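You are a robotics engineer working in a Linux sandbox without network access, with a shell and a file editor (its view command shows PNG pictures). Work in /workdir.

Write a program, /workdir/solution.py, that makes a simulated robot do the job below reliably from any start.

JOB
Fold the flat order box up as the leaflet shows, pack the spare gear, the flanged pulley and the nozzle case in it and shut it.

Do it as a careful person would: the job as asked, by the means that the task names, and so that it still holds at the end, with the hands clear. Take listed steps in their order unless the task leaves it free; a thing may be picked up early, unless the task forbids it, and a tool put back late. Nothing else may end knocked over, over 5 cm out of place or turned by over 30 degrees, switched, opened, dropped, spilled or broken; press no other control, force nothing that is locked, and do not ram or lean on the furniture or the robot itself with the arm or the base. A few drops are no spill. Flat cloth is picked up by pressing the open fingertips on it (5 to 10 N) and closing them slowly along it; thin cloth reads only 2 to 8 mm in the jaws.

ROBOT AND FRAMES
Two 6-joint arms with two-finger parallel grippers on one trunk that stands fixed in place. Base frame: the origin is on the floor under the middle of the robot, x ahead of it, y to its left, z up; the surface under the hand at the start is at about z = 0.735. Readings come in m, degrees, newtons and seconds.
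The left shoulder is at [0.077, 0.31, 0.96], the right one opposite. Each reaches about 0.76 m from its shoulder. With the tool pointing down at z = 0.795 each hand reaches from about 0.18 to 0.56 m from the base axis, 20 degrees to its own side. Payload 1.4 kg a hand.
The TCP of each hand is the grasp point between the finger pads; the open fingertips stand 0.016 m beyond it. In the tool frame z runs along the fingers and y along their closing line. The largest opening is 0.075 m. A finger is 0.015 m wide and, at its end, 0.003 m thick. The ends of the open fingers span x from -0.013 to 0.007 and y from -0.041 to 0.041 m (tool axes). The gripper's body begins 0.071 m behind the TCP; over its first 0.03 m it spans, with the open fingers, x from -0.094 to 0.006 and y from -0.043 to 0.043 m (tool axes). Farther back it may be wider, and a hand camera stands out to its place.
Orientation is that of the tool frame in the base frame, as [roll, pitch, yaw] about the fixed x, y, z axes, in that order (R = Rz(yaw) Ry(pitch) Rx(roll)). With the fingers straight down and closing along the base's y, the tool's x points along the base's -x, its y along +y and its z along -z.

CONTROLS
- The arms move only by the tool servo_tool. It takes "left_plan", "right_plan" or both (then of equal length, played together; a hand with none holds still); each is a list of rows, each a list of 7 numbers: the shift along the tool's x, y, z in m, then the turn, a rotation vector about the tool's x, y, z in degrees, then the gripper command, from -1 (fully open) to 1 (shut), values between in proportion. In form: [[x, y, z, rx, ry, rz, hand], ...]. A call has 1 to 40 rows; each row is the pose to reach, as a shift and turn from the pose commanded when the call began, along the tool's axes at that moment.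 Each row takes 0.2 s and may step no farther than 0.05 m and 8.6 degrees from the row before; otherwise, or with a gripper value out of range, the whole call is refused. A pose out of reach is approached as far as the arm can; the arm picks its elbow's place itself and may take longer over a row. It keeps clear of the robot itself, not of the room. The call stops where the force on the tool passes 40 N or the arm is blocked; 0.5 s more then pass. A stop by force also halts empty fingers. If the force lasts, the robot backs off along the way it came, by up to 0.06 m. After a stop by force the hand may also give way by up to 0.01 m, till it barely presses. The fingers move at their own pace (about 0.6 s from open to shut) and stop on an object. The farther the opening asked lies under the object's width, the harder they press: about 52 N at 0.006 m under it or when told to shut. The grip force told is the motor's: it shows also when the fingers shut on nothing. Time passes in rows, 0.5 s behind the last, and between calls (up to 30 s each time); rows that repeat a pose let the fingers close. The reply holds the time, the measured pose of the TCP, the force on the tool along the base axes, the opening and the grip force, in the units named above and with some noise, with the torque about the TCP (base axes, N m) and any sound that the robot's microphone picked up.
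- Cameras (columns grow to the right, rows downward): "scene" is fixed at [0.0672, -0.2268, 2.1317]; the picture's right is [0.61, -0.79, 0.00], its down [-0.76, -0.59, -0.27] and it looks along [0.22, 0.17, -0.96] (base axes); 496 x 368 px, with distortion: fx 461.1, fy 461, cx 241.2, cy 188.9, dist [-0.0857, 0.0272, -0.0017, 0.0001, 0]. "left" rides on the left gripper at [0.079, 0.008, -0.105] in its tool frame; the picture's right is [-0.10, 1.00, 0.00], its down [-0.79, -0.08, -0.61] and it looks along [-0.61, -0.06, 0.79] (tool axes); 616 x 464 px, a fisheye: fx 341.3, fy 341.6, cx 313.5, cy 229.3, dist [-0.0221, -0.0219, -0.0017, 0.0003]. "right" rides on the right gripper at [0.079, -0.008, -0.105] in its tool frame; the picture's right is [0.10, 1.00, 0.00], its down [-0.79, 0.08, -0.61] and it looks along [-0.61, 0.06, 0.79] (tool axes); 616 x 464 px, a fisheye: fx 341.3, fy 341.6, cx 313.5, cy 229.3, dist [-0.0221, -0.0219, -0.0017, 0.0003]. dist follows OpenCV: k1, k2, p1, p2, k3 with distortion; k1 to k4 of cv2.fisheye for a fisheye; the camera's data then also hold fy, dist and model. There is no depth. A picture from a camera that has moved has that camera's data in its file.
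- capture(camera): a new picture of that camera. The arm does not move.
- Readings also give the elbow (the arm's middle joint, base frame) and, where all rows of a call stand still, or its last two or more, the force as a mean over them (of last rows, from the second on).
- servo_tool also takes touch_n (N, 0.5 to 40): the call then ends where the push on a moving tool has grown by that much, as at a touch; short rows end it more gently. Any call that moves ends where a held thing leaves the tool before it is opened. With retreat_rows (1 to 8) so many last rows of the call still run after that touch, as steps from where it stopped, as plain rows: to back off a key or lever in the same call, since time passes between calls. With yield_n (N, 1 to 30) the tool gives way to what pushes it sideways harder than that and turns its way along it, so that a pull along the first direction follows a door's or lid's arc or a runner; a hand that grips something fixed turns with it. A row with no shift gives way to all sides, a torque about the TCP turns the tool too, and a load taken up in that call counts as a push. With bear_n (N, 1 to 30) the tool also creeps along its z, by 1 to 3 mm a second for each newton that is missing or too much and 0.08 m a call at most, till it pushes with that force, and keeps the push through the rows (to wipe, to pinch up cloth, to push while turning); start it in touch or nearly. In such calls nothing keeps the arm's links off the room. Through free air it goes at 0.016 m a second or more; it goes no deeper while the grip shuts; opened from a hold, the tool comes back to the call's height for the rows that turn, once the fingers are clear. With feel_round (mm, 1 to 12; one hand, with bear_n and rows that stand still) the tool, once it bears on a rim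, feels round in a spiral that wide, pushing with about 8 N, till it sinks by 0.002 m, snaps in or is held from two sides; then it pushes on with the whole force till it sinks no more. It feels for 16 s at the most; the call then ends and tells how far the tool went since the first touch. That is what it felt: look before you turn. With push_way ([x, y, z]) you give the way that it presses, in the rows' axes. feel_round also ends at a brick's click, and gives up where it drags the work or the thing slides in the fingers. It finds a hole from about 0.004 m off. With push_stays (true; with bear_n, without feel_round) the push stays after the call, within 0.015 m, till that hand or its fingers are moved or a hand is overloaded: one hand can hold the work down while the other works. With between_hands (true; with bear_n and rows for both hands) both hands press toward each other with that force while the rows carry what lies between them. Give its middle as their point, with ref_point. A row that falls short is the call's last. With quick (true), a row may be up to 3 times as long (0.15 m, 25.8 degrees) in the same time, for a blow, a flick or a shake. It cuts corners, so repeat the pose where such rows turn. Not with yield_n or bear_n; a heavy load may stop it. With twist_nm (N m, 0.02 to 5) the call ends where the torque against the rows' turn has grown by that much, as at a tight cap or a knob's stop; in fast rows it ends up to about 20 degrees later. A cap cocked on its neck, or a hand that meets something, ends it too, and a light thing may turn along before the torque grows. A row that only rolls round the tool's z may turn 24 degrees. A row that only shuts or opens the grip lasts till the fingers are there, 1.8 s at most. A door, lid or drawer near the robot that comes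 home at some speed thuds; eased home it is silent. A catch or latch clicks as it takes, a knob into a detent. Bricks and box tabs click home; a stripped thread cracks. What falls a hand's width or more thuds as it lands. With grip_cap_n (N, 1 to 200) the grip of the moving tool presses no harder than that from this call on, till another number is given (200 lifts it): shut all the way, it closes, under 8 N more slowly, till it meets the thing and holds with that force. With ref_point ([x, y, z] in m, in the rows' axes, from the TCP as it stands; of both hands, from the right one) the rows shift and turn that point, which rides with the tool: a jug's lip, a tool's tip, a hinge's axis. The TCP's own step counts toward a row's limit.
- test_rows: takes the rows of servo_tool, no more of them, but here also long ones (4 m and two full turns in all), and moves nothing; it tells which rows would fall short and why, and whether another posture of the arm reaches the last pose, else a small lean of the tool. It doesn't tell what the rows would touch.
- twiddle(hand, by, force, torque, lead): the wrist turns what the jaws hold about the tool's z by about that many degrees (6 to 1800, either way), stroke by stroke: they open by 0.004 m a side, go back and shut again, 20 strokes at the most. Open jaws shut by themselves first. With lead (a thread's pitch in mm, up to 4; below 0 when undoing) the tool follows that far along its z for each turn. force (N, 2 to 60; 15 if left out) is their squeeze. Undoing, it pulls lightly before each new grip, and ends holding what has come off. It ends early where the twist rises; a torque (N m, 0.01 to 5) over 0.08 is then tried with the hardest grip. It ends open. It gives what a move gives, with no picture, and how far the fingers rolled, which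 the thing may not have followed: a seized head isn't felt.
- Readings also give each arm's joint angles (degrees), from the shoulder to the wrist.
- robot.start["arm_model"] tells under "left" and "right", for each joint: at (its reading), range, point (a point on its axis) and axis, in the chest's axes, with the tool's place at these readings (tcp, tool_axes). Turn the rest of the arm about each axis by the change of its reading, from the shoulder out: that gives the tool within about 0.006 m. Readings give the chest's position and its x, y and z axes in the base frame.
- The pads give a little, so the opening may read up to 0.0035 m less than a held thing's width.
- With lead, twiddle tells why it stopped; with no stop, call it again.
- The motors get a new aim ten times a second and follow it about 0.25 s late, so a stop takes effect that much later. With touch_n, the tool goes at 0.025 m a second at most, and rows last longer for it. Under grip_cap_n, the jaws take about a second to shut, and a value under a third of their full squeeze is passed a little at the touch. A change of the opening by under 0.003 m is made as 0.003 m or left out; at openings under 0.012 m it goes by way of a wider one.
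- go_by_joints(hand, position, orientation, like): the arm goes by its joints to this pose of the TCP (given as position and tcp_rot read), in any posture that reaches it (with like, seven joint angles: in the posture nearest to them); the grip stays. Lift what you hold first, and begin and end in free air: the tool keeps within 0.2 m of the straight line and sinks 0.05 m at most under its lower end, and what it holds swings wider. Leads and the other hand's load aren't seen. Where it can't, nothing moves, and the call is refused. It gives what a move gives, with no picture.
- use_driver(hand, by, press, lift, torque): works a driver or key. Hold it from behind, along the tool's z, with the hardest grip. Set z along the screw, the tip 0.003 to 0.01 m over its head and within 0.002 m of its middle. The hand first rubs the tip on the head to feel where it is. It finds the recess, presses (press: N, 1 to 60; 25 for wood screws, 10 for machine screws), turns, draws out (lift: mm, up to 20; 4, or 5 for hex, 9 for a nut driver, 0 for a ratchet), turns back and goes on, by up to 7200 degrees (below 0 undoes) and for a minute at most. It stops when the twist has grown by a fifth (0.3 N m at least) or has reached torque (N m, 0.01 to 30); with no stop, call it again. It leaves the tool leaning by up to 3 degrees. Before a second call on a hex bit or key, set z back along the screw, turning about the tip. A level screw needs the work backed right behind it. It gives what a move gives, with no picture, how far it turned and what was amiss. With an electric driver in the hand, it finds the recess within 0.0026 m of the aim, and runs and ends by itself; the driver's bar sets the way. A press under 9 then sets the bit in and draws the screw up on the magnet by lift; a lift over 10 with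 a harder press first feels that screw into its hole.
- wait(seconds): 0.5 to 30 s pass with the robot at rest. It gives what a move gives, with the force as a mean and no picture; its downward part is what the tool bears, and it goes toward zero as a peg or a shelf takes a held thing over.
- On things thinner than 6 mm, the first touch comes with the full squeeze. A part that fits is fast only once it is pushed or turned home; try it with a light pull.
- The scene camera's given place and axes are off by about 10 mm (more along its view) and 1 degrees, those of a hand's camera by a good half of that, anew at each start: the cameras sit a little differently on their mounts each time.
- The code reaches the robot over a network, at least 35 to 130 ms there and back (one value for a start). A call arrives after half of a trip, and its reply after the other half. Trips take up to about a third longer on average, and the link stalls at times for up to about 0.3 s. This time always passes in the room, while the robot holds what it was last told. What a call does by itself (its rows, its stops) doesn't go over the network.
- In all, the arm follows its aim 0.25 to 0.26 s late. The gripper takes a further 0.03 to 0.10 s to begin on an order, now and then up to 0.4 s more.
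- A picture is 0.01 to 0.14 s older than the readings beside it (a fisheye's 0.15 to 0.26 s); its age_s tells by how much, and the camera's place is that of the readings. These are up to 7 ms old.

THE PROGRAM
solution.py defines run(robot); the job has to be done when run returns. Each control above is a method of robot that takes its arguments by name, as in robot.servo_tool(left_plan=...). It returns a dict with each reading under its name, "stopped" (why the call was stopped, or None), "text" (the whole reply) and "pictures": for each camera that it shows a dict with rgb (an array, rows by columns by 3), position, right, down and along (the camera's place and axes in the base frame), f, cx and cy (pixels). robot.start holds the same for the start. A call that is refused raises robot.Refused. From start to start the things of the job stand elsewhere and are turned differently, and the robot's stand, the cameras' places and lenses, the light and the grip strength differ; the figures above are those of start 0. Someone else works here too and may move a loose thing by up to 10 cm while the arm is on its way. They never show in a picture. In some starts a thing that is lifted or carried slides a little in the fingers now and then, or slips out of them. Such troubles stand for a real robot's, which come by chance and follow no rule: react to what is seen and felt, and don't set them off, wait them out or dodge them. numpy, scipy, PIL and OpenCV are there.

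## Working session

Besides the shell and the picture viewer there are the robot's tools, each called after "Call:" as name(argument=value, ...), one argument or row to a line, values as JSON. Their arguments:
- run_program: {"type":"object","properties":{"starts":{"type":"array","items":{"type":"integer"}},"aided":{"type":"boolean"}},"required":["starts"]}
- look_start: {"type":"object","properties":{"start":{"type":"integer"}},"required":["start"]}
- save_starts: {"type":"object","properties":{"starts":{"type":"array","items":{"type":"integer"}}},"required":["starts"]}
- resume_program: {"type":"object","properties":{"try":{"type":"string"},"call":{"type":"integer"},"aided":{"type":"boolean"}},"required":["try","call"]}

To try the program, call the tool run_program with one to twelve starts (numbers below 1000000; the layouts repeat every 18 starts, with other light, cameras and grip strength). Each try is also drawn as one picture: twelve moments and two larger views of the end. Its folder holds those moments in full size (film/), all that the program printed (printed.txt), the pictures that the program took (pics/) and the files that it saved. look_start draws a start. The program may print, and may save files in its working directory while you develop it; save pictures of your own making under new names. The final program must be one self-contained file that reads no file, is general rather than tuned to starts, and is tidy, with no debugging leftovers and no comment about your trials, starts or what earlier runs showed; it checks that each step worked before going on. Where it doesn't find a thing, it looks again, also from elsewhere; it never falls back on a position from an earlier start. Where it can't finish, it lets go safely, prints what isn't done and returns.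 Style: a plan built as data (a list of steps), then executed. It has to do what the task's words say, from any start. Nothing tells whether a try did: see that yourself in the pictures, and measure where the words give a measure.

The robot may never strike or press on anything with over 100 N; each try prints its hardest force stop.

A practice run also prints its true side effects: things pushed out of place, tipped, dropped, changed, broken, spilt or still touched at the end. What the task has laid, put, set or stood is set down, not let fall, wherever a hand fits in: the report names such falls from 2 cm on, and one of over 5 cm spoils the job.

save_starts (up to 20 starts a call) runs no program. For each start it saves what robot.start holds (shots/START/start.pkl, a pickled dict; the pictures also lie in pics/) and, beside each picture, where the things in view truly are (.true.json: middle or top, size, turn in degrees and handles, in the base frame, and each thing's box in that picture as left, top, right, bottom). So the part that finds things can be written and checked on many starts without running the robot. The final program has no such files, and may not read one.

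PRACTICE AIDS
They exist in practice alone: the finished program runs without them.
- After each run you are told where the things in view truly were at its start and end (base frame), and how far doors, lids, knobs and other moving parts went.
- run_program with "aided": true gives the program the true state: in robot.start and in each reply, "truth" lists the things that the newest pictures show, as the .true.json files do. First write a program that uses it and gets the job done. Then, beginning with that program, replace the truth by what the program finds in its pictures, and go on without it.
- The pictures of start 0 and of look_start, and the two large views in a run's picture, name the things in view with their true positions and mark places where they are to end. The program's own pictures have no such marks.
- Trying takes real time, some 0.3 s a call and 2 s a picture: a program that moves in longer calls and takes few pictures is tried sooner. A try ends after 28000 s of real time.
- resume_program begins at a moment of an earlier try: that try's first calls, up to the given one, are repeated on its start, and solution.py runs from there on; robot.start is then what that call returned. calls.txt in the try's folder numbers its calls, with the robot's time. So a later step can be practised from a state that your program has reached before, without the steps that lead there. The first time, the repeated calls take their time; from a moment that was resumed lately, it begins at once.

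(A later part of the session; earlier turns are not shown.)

Call:
run_program(
  starts=[30,31,32,33,34,35],
  aided=true,
)

```text
start 30: the program ran to its end; ended at 1083 s after 445 calls; force stops 3, the hardest at 40 N; side effects: none; picture: runs/099_start30/film.png
truly, at the start (base frame, m): flat order box middle [0.458, -0.189, 0.736], turned -150.0 degrees; spare gear middle [0.406, 0.13, 0.754], turned -88.0 degrees; flat order box inside top [0.459, -0.191, 0.738], turned -150.0 degrees; flanged pulley middle [0.489, 0.132, 0.754], turned -88.0 degrees; nozzle case middle [0.572, 0.135, 0.754], turned -84.0 degrees; flat order box right front ear middle [0.307, -0.158, 0.736], turned to -0.0 degrees (shut 90.0, open 0.0); flat order box right side middle [0.358, -0.247, 0.736], turned to 0.0 degrees (shut 90.0, open 0.0); flat order box front wall middle [0.408, -0.102, 0.736], turned to -0.0 degrees (shut 90.0, open 0.0); flat order box wall top middle [0.394, -0.078, 0.736], turned to -0.0 degrees (shut 90.0, open 0.0); flat order box inner wall middle [0.381, -0.055, 0.736], turned to 0.0 degrees (shut 90.0, open 0.0); order board middle [0.484, 0.132, 0.74], turned -88.0 degrees; flat order box right back ear middle [0.409, -0.334, 0.736], turned to 0.0 degrees (shut 90.0, open 0.0); flat order box left front ear middle [0.507, -0.043, 0.736], turned to -0.0 degrees (shut 90.0, open 0.0); flat order box back wall middle [0.509, -0.276, 0.736], turned to -0.0 degrees (shut 90.0, open 0.0); flat order box left side middle [0.559, -0.131, 0.736], turned to 0.0 degrees (shut 90.0, open 0.0); flat order box right lid wing middle [0.467, -0.414, 0.736], turned to 0.0 degrees (shut 90.0, open 0.0)
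truly, at the end (base frame, m): flat order box middle [0.433, -0.129, 0.736], turned 129.0 degrees; spare gear middle [0.406, 0.13, 0.754], turned -88.0 degrees; flat order box inside top [0.432, -0.13, 0.738], turned 129.0 degrees; flanged pulley middle [0.489, 0.132, 0.754], turned -88.0 degrees; nozzle case middle [0.572, 0.135, 0.754], turned -84.0 degrees; flat order box lid flap middle [0.271, -0.26, 0.893], turned to -0.5 degrees (shut 90.0, open 0.0); flat order box left lid wing middle [0.374, -0.287, 0.83], turned to 94.8 degrees (shut 90.0, open 0.0); flat order box lid middle [0.309, -0.229, 0.817], turned to 31.3 degrees (shut 90.0, open 0.0); order board middle [0.484, 0.132, 0.74], turned -88.0 degrees; flat order box right lid wing middle [0.263, -0.15, 0.83], turned to 79.0 degrees (shut 90.0, open 0.0); flat order box left back ear middle [0.415, -0.227, 0.761], turned to 83.8 degrees (shut 90.0, open 0.0); flat order box back wall middle [0.357, -0.191, 0.747], turned to 25.5 degrees (shut 90.0, open 0.0); flat order box right back ear middle [0.333, -0.127, 0.761], turned to 82.2 degrees (shut 90.0, open 0.0); flat order box right front ear middle [0.451, -0.034, 0.761], turned to 89.6 degrees (shut 90.0, open 0.0); flat order box right side middle [0.376, -0.058, 0.761], turned to 89.1 degrees (shut 90.0, open 0.0); flat order box left side middle [0.491, -0.2, 0.761], turned to 89.6 degrees (shut 90.0, open 0.0)
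truly, parts that move: flat order box right front ear turns from 90 (shut) to 0 (open) degrees: -0 at the start, -26.9 to 157.2 on the way, 89.6 at the end; flat order box right side turns from 90 (shut) to 0 (open) degrees: 0 at the start, 0 to 148.8 on the way, 89.1 at the end; flat order box front wall turns from 90 (shut) to 0 (open) degrees: -0 at the start, -12.1 to 91.5 on the way, 89.4 at the end; flat order box wall top turns from 90 (shut) to 0 (open) degrees: -0 at the start, -0.2 to 99.1 on the way, 87.7 at the end; flat order box inner wall turns from 90 (shut) to 0 (open) degrees: 0 at the start, -1.3 to 110.8 on the way, 91.4 at the end; flat order box right back ear turns from 90 (shut) to 0 (open) degrees: 0 at the start, -27.1 to 159 on the way, 82.2 at the end; flat order box left front ear turns from 90 (shut) to 0 (open) degrees: -0 at the start, -25.6 to 151.8 on the way, 89.6 at the end; flat order box back wall turns from 90 (shut) to 0 (open) degrees: -0 at the start, -0.6 to 83.4 on the way, 25.5 at the end

start 31: the program ran to its end; ended at 990 s after 418 calls; force stops 0; side effects: none; picture: runs/099_start31/film.png
truly, at the start (base frame, m): flat order box middle [0.487, -0.176, 0.736], turned -174.0 degrees; spare gear middle [0.397, 0.159, 0.754], turned -102.0 degrees; flat order box inside top [0.487, -0.178, 0.738], turned -174.0 degrees; flanged pulley middle [0.478, 0.142, 0.754], turned -102.0 degrees; nozzle case middle [0.559, 0.125, 0.754], turned -98.0 degrees; flat order box right front ear middle [0.362, -0.086, 0.736], turned to -0.0 degrees (shut 90.0, open 0.0); flat order box right side middle [0.372, -0.188, 0.736], turned to 0.0 degrees (shut 90.0, open 0.0); flat order box front wall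 middle [0.477, -0.076, 0.736], turned to -0.0 degrees (shut 90.0, open 0.0); flat order box wall top middle [0.474, -0.049, 0.736], turned to -0.0 degrees (shut 90.0, open 0.0); flat order box right back ear middle [0.382, -0.288, 0.736], turned to 0.0 degrees (shut 90.0, open 0.0); flat order box inner wall middle [0.471, -0.022, 0.736], turned to 0.0 degrees (shut 90.0, open 0.0); flat order box back wall middle [0.497, -0.277, 0.736], turned to -0.0 degrees (shut 90.0, open 0.0); flat order box right lid wing middle [0.402, -0.385, 0.736], turned to 0.0 degrees (shut 90.0, open 0.0); flat order box left front ear middle [0.592, -0.063, 0.736], turned to -0.0 degrees (shut 90.0, open 0.0); flat order box left side middle [0.602, -0.165, 0.736], turned to 0.0 degrees (shut 90.0, open 0.0); order board middle [0.473, 0.143, 0.74], turned -102.0 degrees
truly, at the end (base frame, m): flat order box inside top [0.397, -0.094, 0.738], turned 175.0 degrees; order board middle [0.473, 0.143, 0.74], turned -102.0 degrees; flat order box wall top middle [0.403, -0.019, 0.785], turned to 89.8 degrees (shut 90.0, open 0.0); flat order box front wall middle [0.403, -0.016, 0.761], turned to 89.4 degrees (shut 90.0, open 0.0); flat order box right back ear middle [0.326, -0.161, 0.761], turned to 89.4 degrees (shut 90.0, open 0.0); flat order box lid flap middle [0.402, -0.028, 0.773], turned to 89.2 degrees (shut 90.0, open 0.0); flat order box inner wall middle [0.402, -0.023, 0.761], turned to 89.4 degrees (shut 90.0, open 0.0); flat order box back wall middle [0.39, -0.17, 0.761], turned to 87.1 degrees (shut 90.0, open 0.0); flat order box right lid wing middle [0.31, -0.089, 0.77], turned to 90.2 degrees (shut 90.0, open 0.0); flat order box lid middle [0.396, -0.1, 0.788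], turned to 89.8 degrees (shut 90.0, open 0.0); flat order box right side middle [0.305, -0.085, 0.761], turned to 89.2 degrees (shut 90.0, open 0.0); flat order box left side middle [0.488, -0.1, 0.761], turned to 89.6 degrees (shut 90.0, open 0.0)
truly, parts that move: flat order box right front ear turns from 90 (shut) to 0 (open) degrees: -0 at the start, -42.9 to 157.3 on the way, 89.6 at the end; flat order box right side turns from 90 (shut) to 0 (open) degrees: 0 at the start, 0 to 153.1 on the way, 89.2 at the end; flat order box front wall turns from 90 (shut) to 0 (open) degrees: -0 at the start, -7.5 to 90.5 on the way, 89.4 at the end; flat order box wall top turns from 90 (shut) to 0 (open) degrees: -0 at the start, -0.2 to 98.3 on the way, 89.8 at the end; flat order box right back ear turns from 90 (shut) to 0 (open) degrees: 0 at the start, -43.3 to 158.6 on the way, 89.4 at the end; flat order box inner wall turns from 90 (shut) to 0 (open) degrees: 0 at the start, -0.5 to 110.7 on the way, 89.4 at the end; flat order box back wall turns from 90 (shut) to 0 (open) degrees: -0 at the start, -0.3 to 90.5 on the way, 87.1 at the end; flat order box right lid wing turns from 90 (shut) to 0 (open) degrees: 0 at the start, 0 to 160.9 on the way, 90.2 at the end

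start 32: the program ran to its end; ended at 1080 s after 460 calls; force stops 0; side effects: none; picture: runs/099_start32/film.png
truly, at the start (base frame, m): flat order box middle [0.471, -0.171, 0.736], turned 150.0 degrees; spare gear middle [0.445, 0.203, 0.754], turned -112.0 degrees; flat order box inside top [0.47, -0.172, 0.738], turned 150.0 degrees; flanged pulley middle [0.522, 0.172, 0.754], turned -112.0 degrees; nozzle case middle [0.599, 0.14, 0.754], turned -108.0 degrees; flat order box right side middle [0.371, -0.112, 0.736], turned to 0.0 degrees (shut 90.0, open 0.0); flat order box right back ear middle [0.321, -0.199, 0.736], turned to 0.0 degrees (shut 90.0, open 0.0); flat order box back wall middle [0.421, -0.258, 0.736], turned to -0.0 degrees (shut 90.0, open 0.0); flat order box right front ear middle [0.423, -0.024, 0.736], turned to -0.0 degrees (shut 90.0, open 0.0); flat order box right lid wing middle [0.28, -0.29, 0.736], turned to 0.0 degrees (shut 90.0, open 0.0); flat order box front wall middle [0.522, -0.084, 0.736], turned to -0.0 degrees (shut 90.0, open 0.0); flat order box lid middle [0.372, -0.34, 0.736], turned to 0.0 degrees (shut 90.0, open 0.0); flat order box wall top middle [0.536, -0.06, 0.736], turned to -0.0 degrees (shut 90.0, open 0.0); flat order box left side middle [0.571, -0.229, 0.736], turned to 0.0 degrees (shut 90.0, open 0.0); flat order box left back ear middle [0.521, -0.315, 0.736], turned to 0.0 degrees (shut 90.0, open 0.0); flat order box inner wall middle [0.549, -0.037, 0.736], turned to 0.0 degrees (shut 90.0, open 0.0)
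truly, at the end (base frame, m): flat order box inside top [0.406, -0.098, 0.738], turned 174.0 degrees; order board middle [0.517, 0.173, 0.74], turned -112.0 degrees; flat order box wall top middle [0.414, -0.023, 0.785], turned to 89.3 degrees (shut 90.0, open 0.0); flat order box right back ear middle [0.333, -0.162, 0.761], turned to 89.4 degrees (shut 90.0, open 0.0); flat order box front wall middle [0.415, -0.02, 0.761], turned to 89.4 degrees (shut 90.0, open 0.0); flat order box inner wall middle [0.414, -0.027, 0.761], turned to 89.8 degrees (shut 90.0, open 0.0); flat order box back wall middle [0.397, -0.174, 0.761], turned to 87.5 degrees (shut 90.0, open 0.0); flat order box lid flap middle [0.413, -0.032, 0.76], turned to 85.3 degrees (shut 90.0, open 0.0); flat order box right side middle [0.315, -0.086, 0.761], turned to 89.6 degrees (shut 90.0, open 0.0); flat order box right lid wing middle [0.318, -0.091, 0.764], turned to 88.2 degrees (shut 90.0, open 0.0); flat order box lid middle [0.405, -0.104, 0.782], turned to 94.4 degrees (shut 90.0, open 0.0); flat order box left lid wing middle [0.493, -0.111, 0.764], turned to 87.8 degrees (shut 90.0, open 0.0)
truly, parts that move: flat order box right side turns from 90 (shut) to 0 (open) degrees: 0 at the start, 0 to 150.5 on the way, 89.6 at the end; flat order box right back ear turns from 90 (shut) to 0 (open) degrees: 0 at the start, -33 to 159.2 on the way, 89.4 at the end; flat order box back wall turns from 90 (shut) to 0 (open) degrees: -0 at the start, -0.4 to 90.5 on the way, 87.5 at the end; flat order box right front ear turns from 90 (shut) to 0 (open) degrees: -0 at the start, -32.7 to 156.6 on the way, 89.6 at the end; flat order box right lid wing turns from 90 (shut) to 0 (open) degrees: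 0 at the start, -0.5 to 161.7 on the way, 88.2 at the end; flat order box front wall turns from 90 (shut) to 0 (open) degrees: -0 at the start, -6.1 to 90.5 on the way, 89.4 at the end; flat order box lid turns from 90 (shut) to 0 (open) degrees: 0 at the start, -0.4 to 94.5 on the way, 94.4 at the end; flat order box wall top turns from 90 (shut) to 0 (open) degrees: -0 at the start, -0.2 to 98.3 on the way, 89.3 at the end

start 33: the program ran to its end; ended at 1157 s after 500 calls; force stops 3, the hardest at 40 N; side effects: none; picture: runs/099_start33/film.png
truly, at the start (base frame, m): flat order box middle [0.471, -0.177, 0.736], turned 166.0 degrees; spare gear middle [0.408, 0.197, 0.754], turned -119.0 degrees; flat order box inside top [0.47, -0.179, 0.738], turned 166.0 degrees; flanged pulley middle [0.48, 0.157, 0.754], turned -119.0 degrees; nozzle case middle [0.553, 0.116, 0.754], turned -115.0 degrees; flat order box right side middle [0.359, -0.149, 0.736], turned to 0.0 degrees (shut 90.0, open 0.0); flat order box right back ear middle [0.334, -0.246, 0.736], turned to 0.0 degrees (shut 90.0, open 0.0); flat order box right front ear middle [0.384, -0.05, 0.736], turned to -0.0 degrees (shut 90.0, open 0.0); flat order box back wall middle [0.446, -0.275, 0.736], turned to -0.0 degrees (shut 90.0, open 0.0); flat order box front wall middle [0.496, -0.08, 0.736], turned to -0.0 degrees (shut 90.0, open 0.0); flat order box right lid wing middle [0.319, -0.344, 0.736], turned to 0.0 degrees (shut 90.0, open 0.0); flat order box wall top middle [0.503, -0.053, 0.736], turned to -0.0 degrees (shut 90.0, open 0.0); flat order box inner wall middle [0.509, -0.027, 0.736], turned to 0.0 degrees (shut 90.0, open 0.0); flat order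 box lid middle [0.422, -0.368, 0.736], turned to 0.0 degrees (shut 90.0, open 0.0); flat order box left side middle [0.583, -0.206, 0.736], turned to 0.0 degrees (shut 90.0, open 0.0); flat order box left back ear middle [0.558, -0.303, 0.736], turned to 0.0 degrees (shut 90.0, open 0.0)
truly, at the end (base frame, m): flat order box inside top [0.396, -0.095, 0.738], turned 174.0 degrees; order board middle [0.476, 0.159, 0.74], turned -119.0 degrees; flat order box right front ear middle [0.342, -0.013, 0.761], turned to 89.6 degrees (shut 90.0, open 0.0); flat order box wall top middle [0.404, -0.02, 0.785], turned to 89.3 degrees (shut 90.0, open 0.0); flat order box front wall middle [0.404, -0.017, 0.761], turned to 89.4 degrees (shut 90.0, open 0.0); flat order box right back ear middle [0.324, -0.159, 0.761], turned to 89.4 degrees (shut 90.0, open 0.0); flat order box lid flap middle [0.403, -0.028, 0.77], turned to 88.4 degrees (shut 90.0, open 0.0); flat order box inner wall middle [0.404, -0.024, 0.761], turned to 89.8 degrees (shut 90.0, open 0.0); flat order box back wall middle [0.388, -0.171, 0.761], turned to 87.2 degrees (shut 90.0, open 0.0); flat order box right side middle [0.305, -0.083, 0.761], turned to 89.2 degrees (shut 90.0, open 0.0); flat order box right lid wing middle [0.308, -0.087, 0.769], turned to 87.6 degrees (shut 90.0, open 0.0); flat order box lid middle [0.395, -0.1, 0.787], turned to 90.8 degrees (shut 90.0, open 0.0); flat order box left side middle [0.487, -0.103, 0.761], turned to 89.4 degrees (shut 90.0, open 0.0)
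truly, parts that move: flat order box right side turns from 90 (shut) to 0 (open) degrees: 0 at the start, 0 to 148.5 on the way, 89.2 at the end; flat order box right back ear turns from 90 (shut) to 0 (open) degrees: 0 at the start, -25.7 to 159.1 on the way, 89.4 at the end; flat order box right front ear turns from 90 (shut) to 0 (open) degrees: -0 at the start, -25.6 to 156.7 on the way, 89.6 at the end; flat order box back wall turns from 90 (shut) to 0 (open) degrees: -0 at the start, -0.9 to 90.5 on the way, 87.2 at the end; flat order box front wall turns from 90 (shut) to 0 (open) degrees: -0 at the start, -2.4 to 91.2 on the way, 89.4 at the end; flat order box right lid wing turns from 90 (shut) to 0 (open) degrees: 0 at the start, -0.8 to 171 on the way, 87.6 at the end; flat order box wall top turns from 90 (shut) to 0 (open) degrees: -0 at the start, -0.2 to 98.5 on the way, 89.3 at the end; flat order box inner wall turns from 90 (shut) to 0 (open) degrees: 0 at the start, -0.3 to 110.4 on the way, 89.8 at the end

start 34: the program ran to its end; ended at 1037 s after 452 calls; force stops 0; side effects: none; picture: runs/099_start34/film.png
truly, at the start (base frame, m): flat order box middle [0.483, -0.194, 0.736], turned 169.0 degrees; spare gear middle [0.419, 0.178, 0.754], turned -96.0 degrees; flat order box inside top [0.482, -0.196, 0.738], turned 169.0 degrees; flanged pulley middle [0.501, 0.168, 0.754], turned -96.0 degrees; nozzle case middle [0.584, 0.159, 0.754], turned -92.0 degrees; flat order box right side middle [0.369, -0.173, 0.736], turned to 0.0 degrees (shut 90.0, open 0.0); flat order box right front ear middle [0.388, -0.072, 0.736], turned to -0.0 degrees (shut 90.0, open 0.0); flat order box right back ear middle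 [0.351, -0.271, 0.736], turned to 0.0 degrees (shut 90.0, open 0.0); flat order box front wall middle [0.501, -0.095, 0.736], turned to -0.0 degrees (shut 90.0, open 0.0); flat order box wall top middle [0.506, -0.068, 0.736], turned to -0.0 degrees (shut 90.0, open 0.0); flat order box inner wall middle [0.511, -0.041, 0.736], turned to 0.0 degrees (shut 90.0, open 0.0); flat order box right lid wing middle [0.343, -0.37, 0.736], turned to 0.0 degrees (shut 90.0, open 0.0); flat order box back wall middle [0.464, -0.293, 0.736], turned to -0.0 degrees (shut 90.0, open 0.0); order board middle [0.496, 0.169, 0.74], turned -96.0 degrees; flat order box lid middle [0.447, -0.387, 0.736], turned to 0.0 degrees (shut 90.0, open 0.0)
truly, at the end (base frame, m): flat order box inside top [0.397, -0.097, 0.738], turned 175.0 degrees; order board middle [0.496, 0.169, 0.74], turned -96.0 degrees; flat order box wall top middle [0.404, -0.022, 0.785], turned to 89.8 degrees (shut 90.0, open 0.0); flat order box front wall middle [0.404, -0.019, 0.761], turned to 89.4 degrees (shut 90.0, open 0.0); flat order box right back ear middle [0.327, -0.163, 0.761], turned to 89.4 degrees (shut 90.0, open 0.0); flat order box inner wall middle [0.404, -0.026, 0.761], turned to 89.4 degrees (shut 90.0, open 0.0); flat order box lid flap middle [0.403, -0.03, 0.76], turned to 85.2 degrees (shut 90.0, open 0.0); flat order box back wall middle [0.391, -0.173, 0.761], turned to 87.5 degrees (shut 90.0, open 0.0); flat order box right side middle [0.306, -0.087, 0.761], turned to 89.6 degrees (shut 90.0, open 0.0); flat order box right lid wing middle [0.31, -0.092, 0.764], turned to 89.9 degrees (shut 90.0, open 0.0); flat order box lid middle [0.397, -0.102, 0.782], turned to 94.5 degrees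 (shut 90.0, open 0.0); flat order box left side middle [0.489, -0.103, 0.761], turned to 89.6 degrees (shut 90.0, open 0.0); flat order box left lid wing middle [0.483, -0.107, 0.764], turned to 92.2 degrees (shut 90.0, open 0.0)
truly, parts that move: flat order box right side turns from 90 (shut) to 0 (open) degrees: 0 at the start, 0 to 153.2 on the way, 89.6 at the end; flat order box right front ear turns from 90 (shut) to 0 (open) degrees: -0 at the start, -43.1 to 156.9 on the way, 89.6 at the end; flat order box right back ear turns from 90 (shut) to 0 (open) degrees: 0 at the start, -43.5 to 159.2 on the way, 89.4 at the end; flat order box front wall turns from 90 (shut) to 0 (open) degrees: -0 at the start, -7.5 to 90.5 on the way, 89.4 at the end; flat order box wall top turns from 90 (shut) to 0 (open) degrees: -0 at the start, -0.2 to 98.5 on the way, 89.8 at the end; flat order box inner wall turns from 90 (shut) to 0 (open) degrees: 0 at the start, -0.5 to 110.5 on the way, 89.4 at the end; flat order box right lid wing turns from 90 (shut) to 0 (open) degrees: 0 at the start, 0 to 166.7 on the way, 89.9 at the end; flat order box back wall turns from 90 (shut) to 0 (open) degrees: -0 at the start, -0.8 to 89 on the way, 87.5 at the end

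start 35: the program ran to its end; ended at 1112 s after 462 calls; force stops 0; side effects: none; picture: runs/099_start35/film.png
truly, at the start (base frame, m): flat order box middle [0.455, -0.176, 0.736], turned 153.0 degrees; spare gear middle [0.396, 0.193, 0.754], turned -107.0 degrees; flat order box inside top [0.454, -0.178, 0.738], turned 153.0 degrees; flanged pulley middle [0.476, 0.169, 0.754], turned -107.0 degrees; nozzle case middle [0.555, 0.145, 0.754], turned -103.0 degrees; flat order box right back ear middle [0.307, -0.214, 0.736], turned to 0.0 degrees (shut 90.0, open 0.0); flat order box right side middle [0.352, -0.125, 0.736], turned to 0.0 degrees (shut 90.0, open 0.0); flat order box right lid wing middle [0.272, -0.308, 0.736], turned to 0.0 degrees (shut 90.0, open 0.0); flat order box back wall middle [0.41, -0.267, 0.736], turned to -0.0 degrees (shut 90.0, open 0.0); flat order box right front ear middle [0.398, -0.033, 0.736], turned to -0.0 degrees (shut 90.0, open 0.0); flat order box lid middle [0.367, -0.352, 0.736], turned to 0.0 degrees (shut 90.0, open 0.0); flat order box front wall middle [0.5, -0.086, 0.736], turned to -0.0 degrees (shut 90.0, open 0.0); flat order box wall top middle [0.512, -0.062, 0.736], turned to -0.0 degrees (shut 90.0, open 0.0); flat order box inner wall middle [0.524, -0.038, 0.736], turned to 0.0 degrees (shut 90.0, open 0.0); flat order box left back ear middle [0.514, -0.318, 0.736], turned to 0.0 degrees (shut 90.0, open 0.0); flat order box left side middle [0.559, -0.228, 0.736], turned to 0.0 degrees (shut 90.0, open 0.0)
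truly, at the end (base frame, m): flat order box inside top [0.409, -0.102, 0.738], turned 177.0 degrees; order board middle [0.471, 0.17, 0.74], turned -107.0 degrees; flat order box right back ear middle [0.34, -0.17, 0.761], turned to 89.4 degrees (shut 90.0, open 0.0); flat order box wall top middle [0.413, -0.027, 0.785], turned to 90.1 degrees (shut 90.0, open 0.0); flat order box front wall middle [0.414, -0.023, 0.761], turned to 89.4 degrees (shut 90.0, open 0.0); flat order box back wall middle [0.404, -0.178, 0.761], turned to 87.5 degrees (shut 90.0, open 0.0); flat order box inner wall middle [0.413, -0.031, 0.761], turned to 89.1 degrees (shut 90.0, open 0.0); flat order box lid flap middle [0.413, -0.035, 0.76], turned to 85.1 degrees (shut 90.0, open 0.0); flat order box right lid wing middle [0.323, -0.1, 0.763], turned to 94.1 degrees (shut 90.0, open 0.0); flat order box lid middle [0.409, -0.107, 0.782], turned to 94.6 degrees (shut 90.0, open 0.0); flat order box right side middle [0.318, -0.095, 0.761], turned to 89.6 degrees (shut 90.0, open 0.0)
truly, parts that move: flat order box right back ear turns from 90 (shut) to 0 (open) degrees: 0 at the start, -30.6 to 158.9 on the way, 89.4 at the end; flat order box right side turns from 90 (shut) to 0 (open) degrees: 0 at the start, 0 to 149.7 on the way, 89.6 at the end; flat order box right lid wing turns from 90 (shut) to 0 (open) degrees: 0 at the start, -0.2 to 172 on the way, 94.1 at the end; flat order box back wall turns from 90 (shut) to 0 (open) degrees: -0 at the start, -0.7 to 90.5 on the way, 87.5 at the end; flat order box right front ear turns from 90 (shut) to 0 (open) degrees: -0 at the start, -30.3 to 157.1 on the way, 89.6 at the end; flat order box lid turns from 90 (shut) to 0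 (open) degrees: 0 at the start, -0.3 to 94.6 on the way, 94.6 at the end; flat order box front wall turns from 90 (shut) to 0 (open) degrees: -0 at the start, -7.8 to 90.5 on the way, 89.4 at the end; flat order box wall top turns from 90 (shut) to 0 (open) degrees: -0 at the start, -0.2 to 98.4 on the way, 90.1 at the end
```

```bash
cd /workdir; python3 lg.py 99 30; wc -l src/*.py
```

```text
30: [] [1] rs19, rs34, [2] rs36, <RECOVER ['a move was stopped: stopped in row 1 (right hand): the force> ls2, ls3, ls19, <RECOVER ['a move was stopped: stopped in row 1 (right hand): the force> ls23, ls23, ls19, <RECOVER ['a move was stopped: stopped in row 1 (right hand): the force> ls21, ls21, ls35, [3] rs83, rs45, ls84 lfe-13 lbe-11, [4] lfe-10, rs84 rfe-12 rbe-11, [5] rfe82, [6] rbe82, [7] lbe79, lbe83, [8] lfe80, [9] t5, t8, [10] t60, [11] f41 t46, [12] f90 t81 i92, [13] [14] b33 l36 fl2, [15] { as far as the arm can: row 16 (row 16: the arm would meet the robot's body; short by 0.004 m and 5.0 degrees)} {80,-32,135,66,129,32 tip 179,-177,953 cam 56,-235,1010 wrist 86,-154,1114 84,-168,1187 other 38,63,61,31,83,-9} rw76, [16] b26 lw85, [17] lw95, [18] {ed as far as the arm can: row 3 (row 3: the arm would meet the robot's body; short by 0.008 m and 0.0 degrees)} {37,161,32,101,-68 tip 210,-170,853 cam 215,-267,965 wrist 119,-186,1016 105,-213,1083 other 38,63,60,31,83,-10} <RECOVER ['a move fell short']> {ed as far as the arm can: row 1 (row 1: the arm would meet the robot's body; short by 0.007 m and 4.0 degrees)} {-36,161,31,101,-68 tip 211,-170,851 cam 216,-266,964 wrist 120,-185,1014 106,-211,1082 other 38,51,41,62,83,-9} rw80, rw80, rw80, rw81, {ed as far as the arm can: row 4 (row 4: the arm would meet the robot's body; short by 0.005 m and 0.0 degrees)} {39,164,25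,100,-71 tip 221,-166,850 cam 222,-268,956 wrist 122,-191,1007 104,-223,1071 other 39,63,59,32,82,-10} <RECOVER ['a move fell short']> rw81, rw81, rw81, rw80, {ed as far as the arm can: row 5 (row 5: the arm would meet the robot's body; short by 0.012 m and 0.0 degrees)} {39,165,25,100,-71 tip 221,-165,849 cam 222,-268,955 wrist 122,-191,1006 104,-223,1071 other 39,63,58,32,82,-10} <RECOVER ['a move fell short']> rw80, rw80, rw80, rw81, {ed as far as the arm can: row 5 (row 5: the arm would meet the robot's body; short by 0.004 m and 0.0 degrees)} {35,164,22,100,-72 tip 226,-160,846 cam 227,-263,953 wrist 127,-186,1003 109,-217,1068 other 39,63,59,31,83,-11} <RECOVER ['a move fell short']> rw81, rw81, rw81, rw80, {ed as far as the arm can: row 5 (row 5: the arm would meet the robot's body; short by 0.005 m and 0.0 degrees)} {-35,164,22,99,-72 tip 227,-164,845 cam 227,-266,953 wrist 129,-188,1003 110,-218,1068 other 39,64,57,33,82,-11} <RECOVER ['a move fell short']> rw80, rw80, rw80, rw80, {ed as far as the arm can: row 5 (row 5: the arm would meet the robot's body; short by 0.008 m and 0.0 degrees)} {-37,164,23,99,-72 tip 225,-164,847 cam 226,-267,953 wrist 128,-190,1005 109,-221,1069 other 39,64,57,33,82,-11} <RECOVER ['a move fell short']> rw80, rw80, rw80, rw80, {ed as far as the arm can: row 5 (row 5: the arm would meet the robot's body; short by 0.006 m and 0.0 degrees)} {35,164,21,100,-72 tip 227,-161,845 cam 227,-264,952 wrist 129,-186,1003 110,-217,1068 other 39,64,56,33,82,-11} <LEFT ['set the right wing']>
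   382 src/1_geom.py
   258 src/2_move.py
   452 src/3_see.py
   617 src/4_steps.py
   378 src/5_plan.py
   106 src/z_dev.py
  2193 total
```

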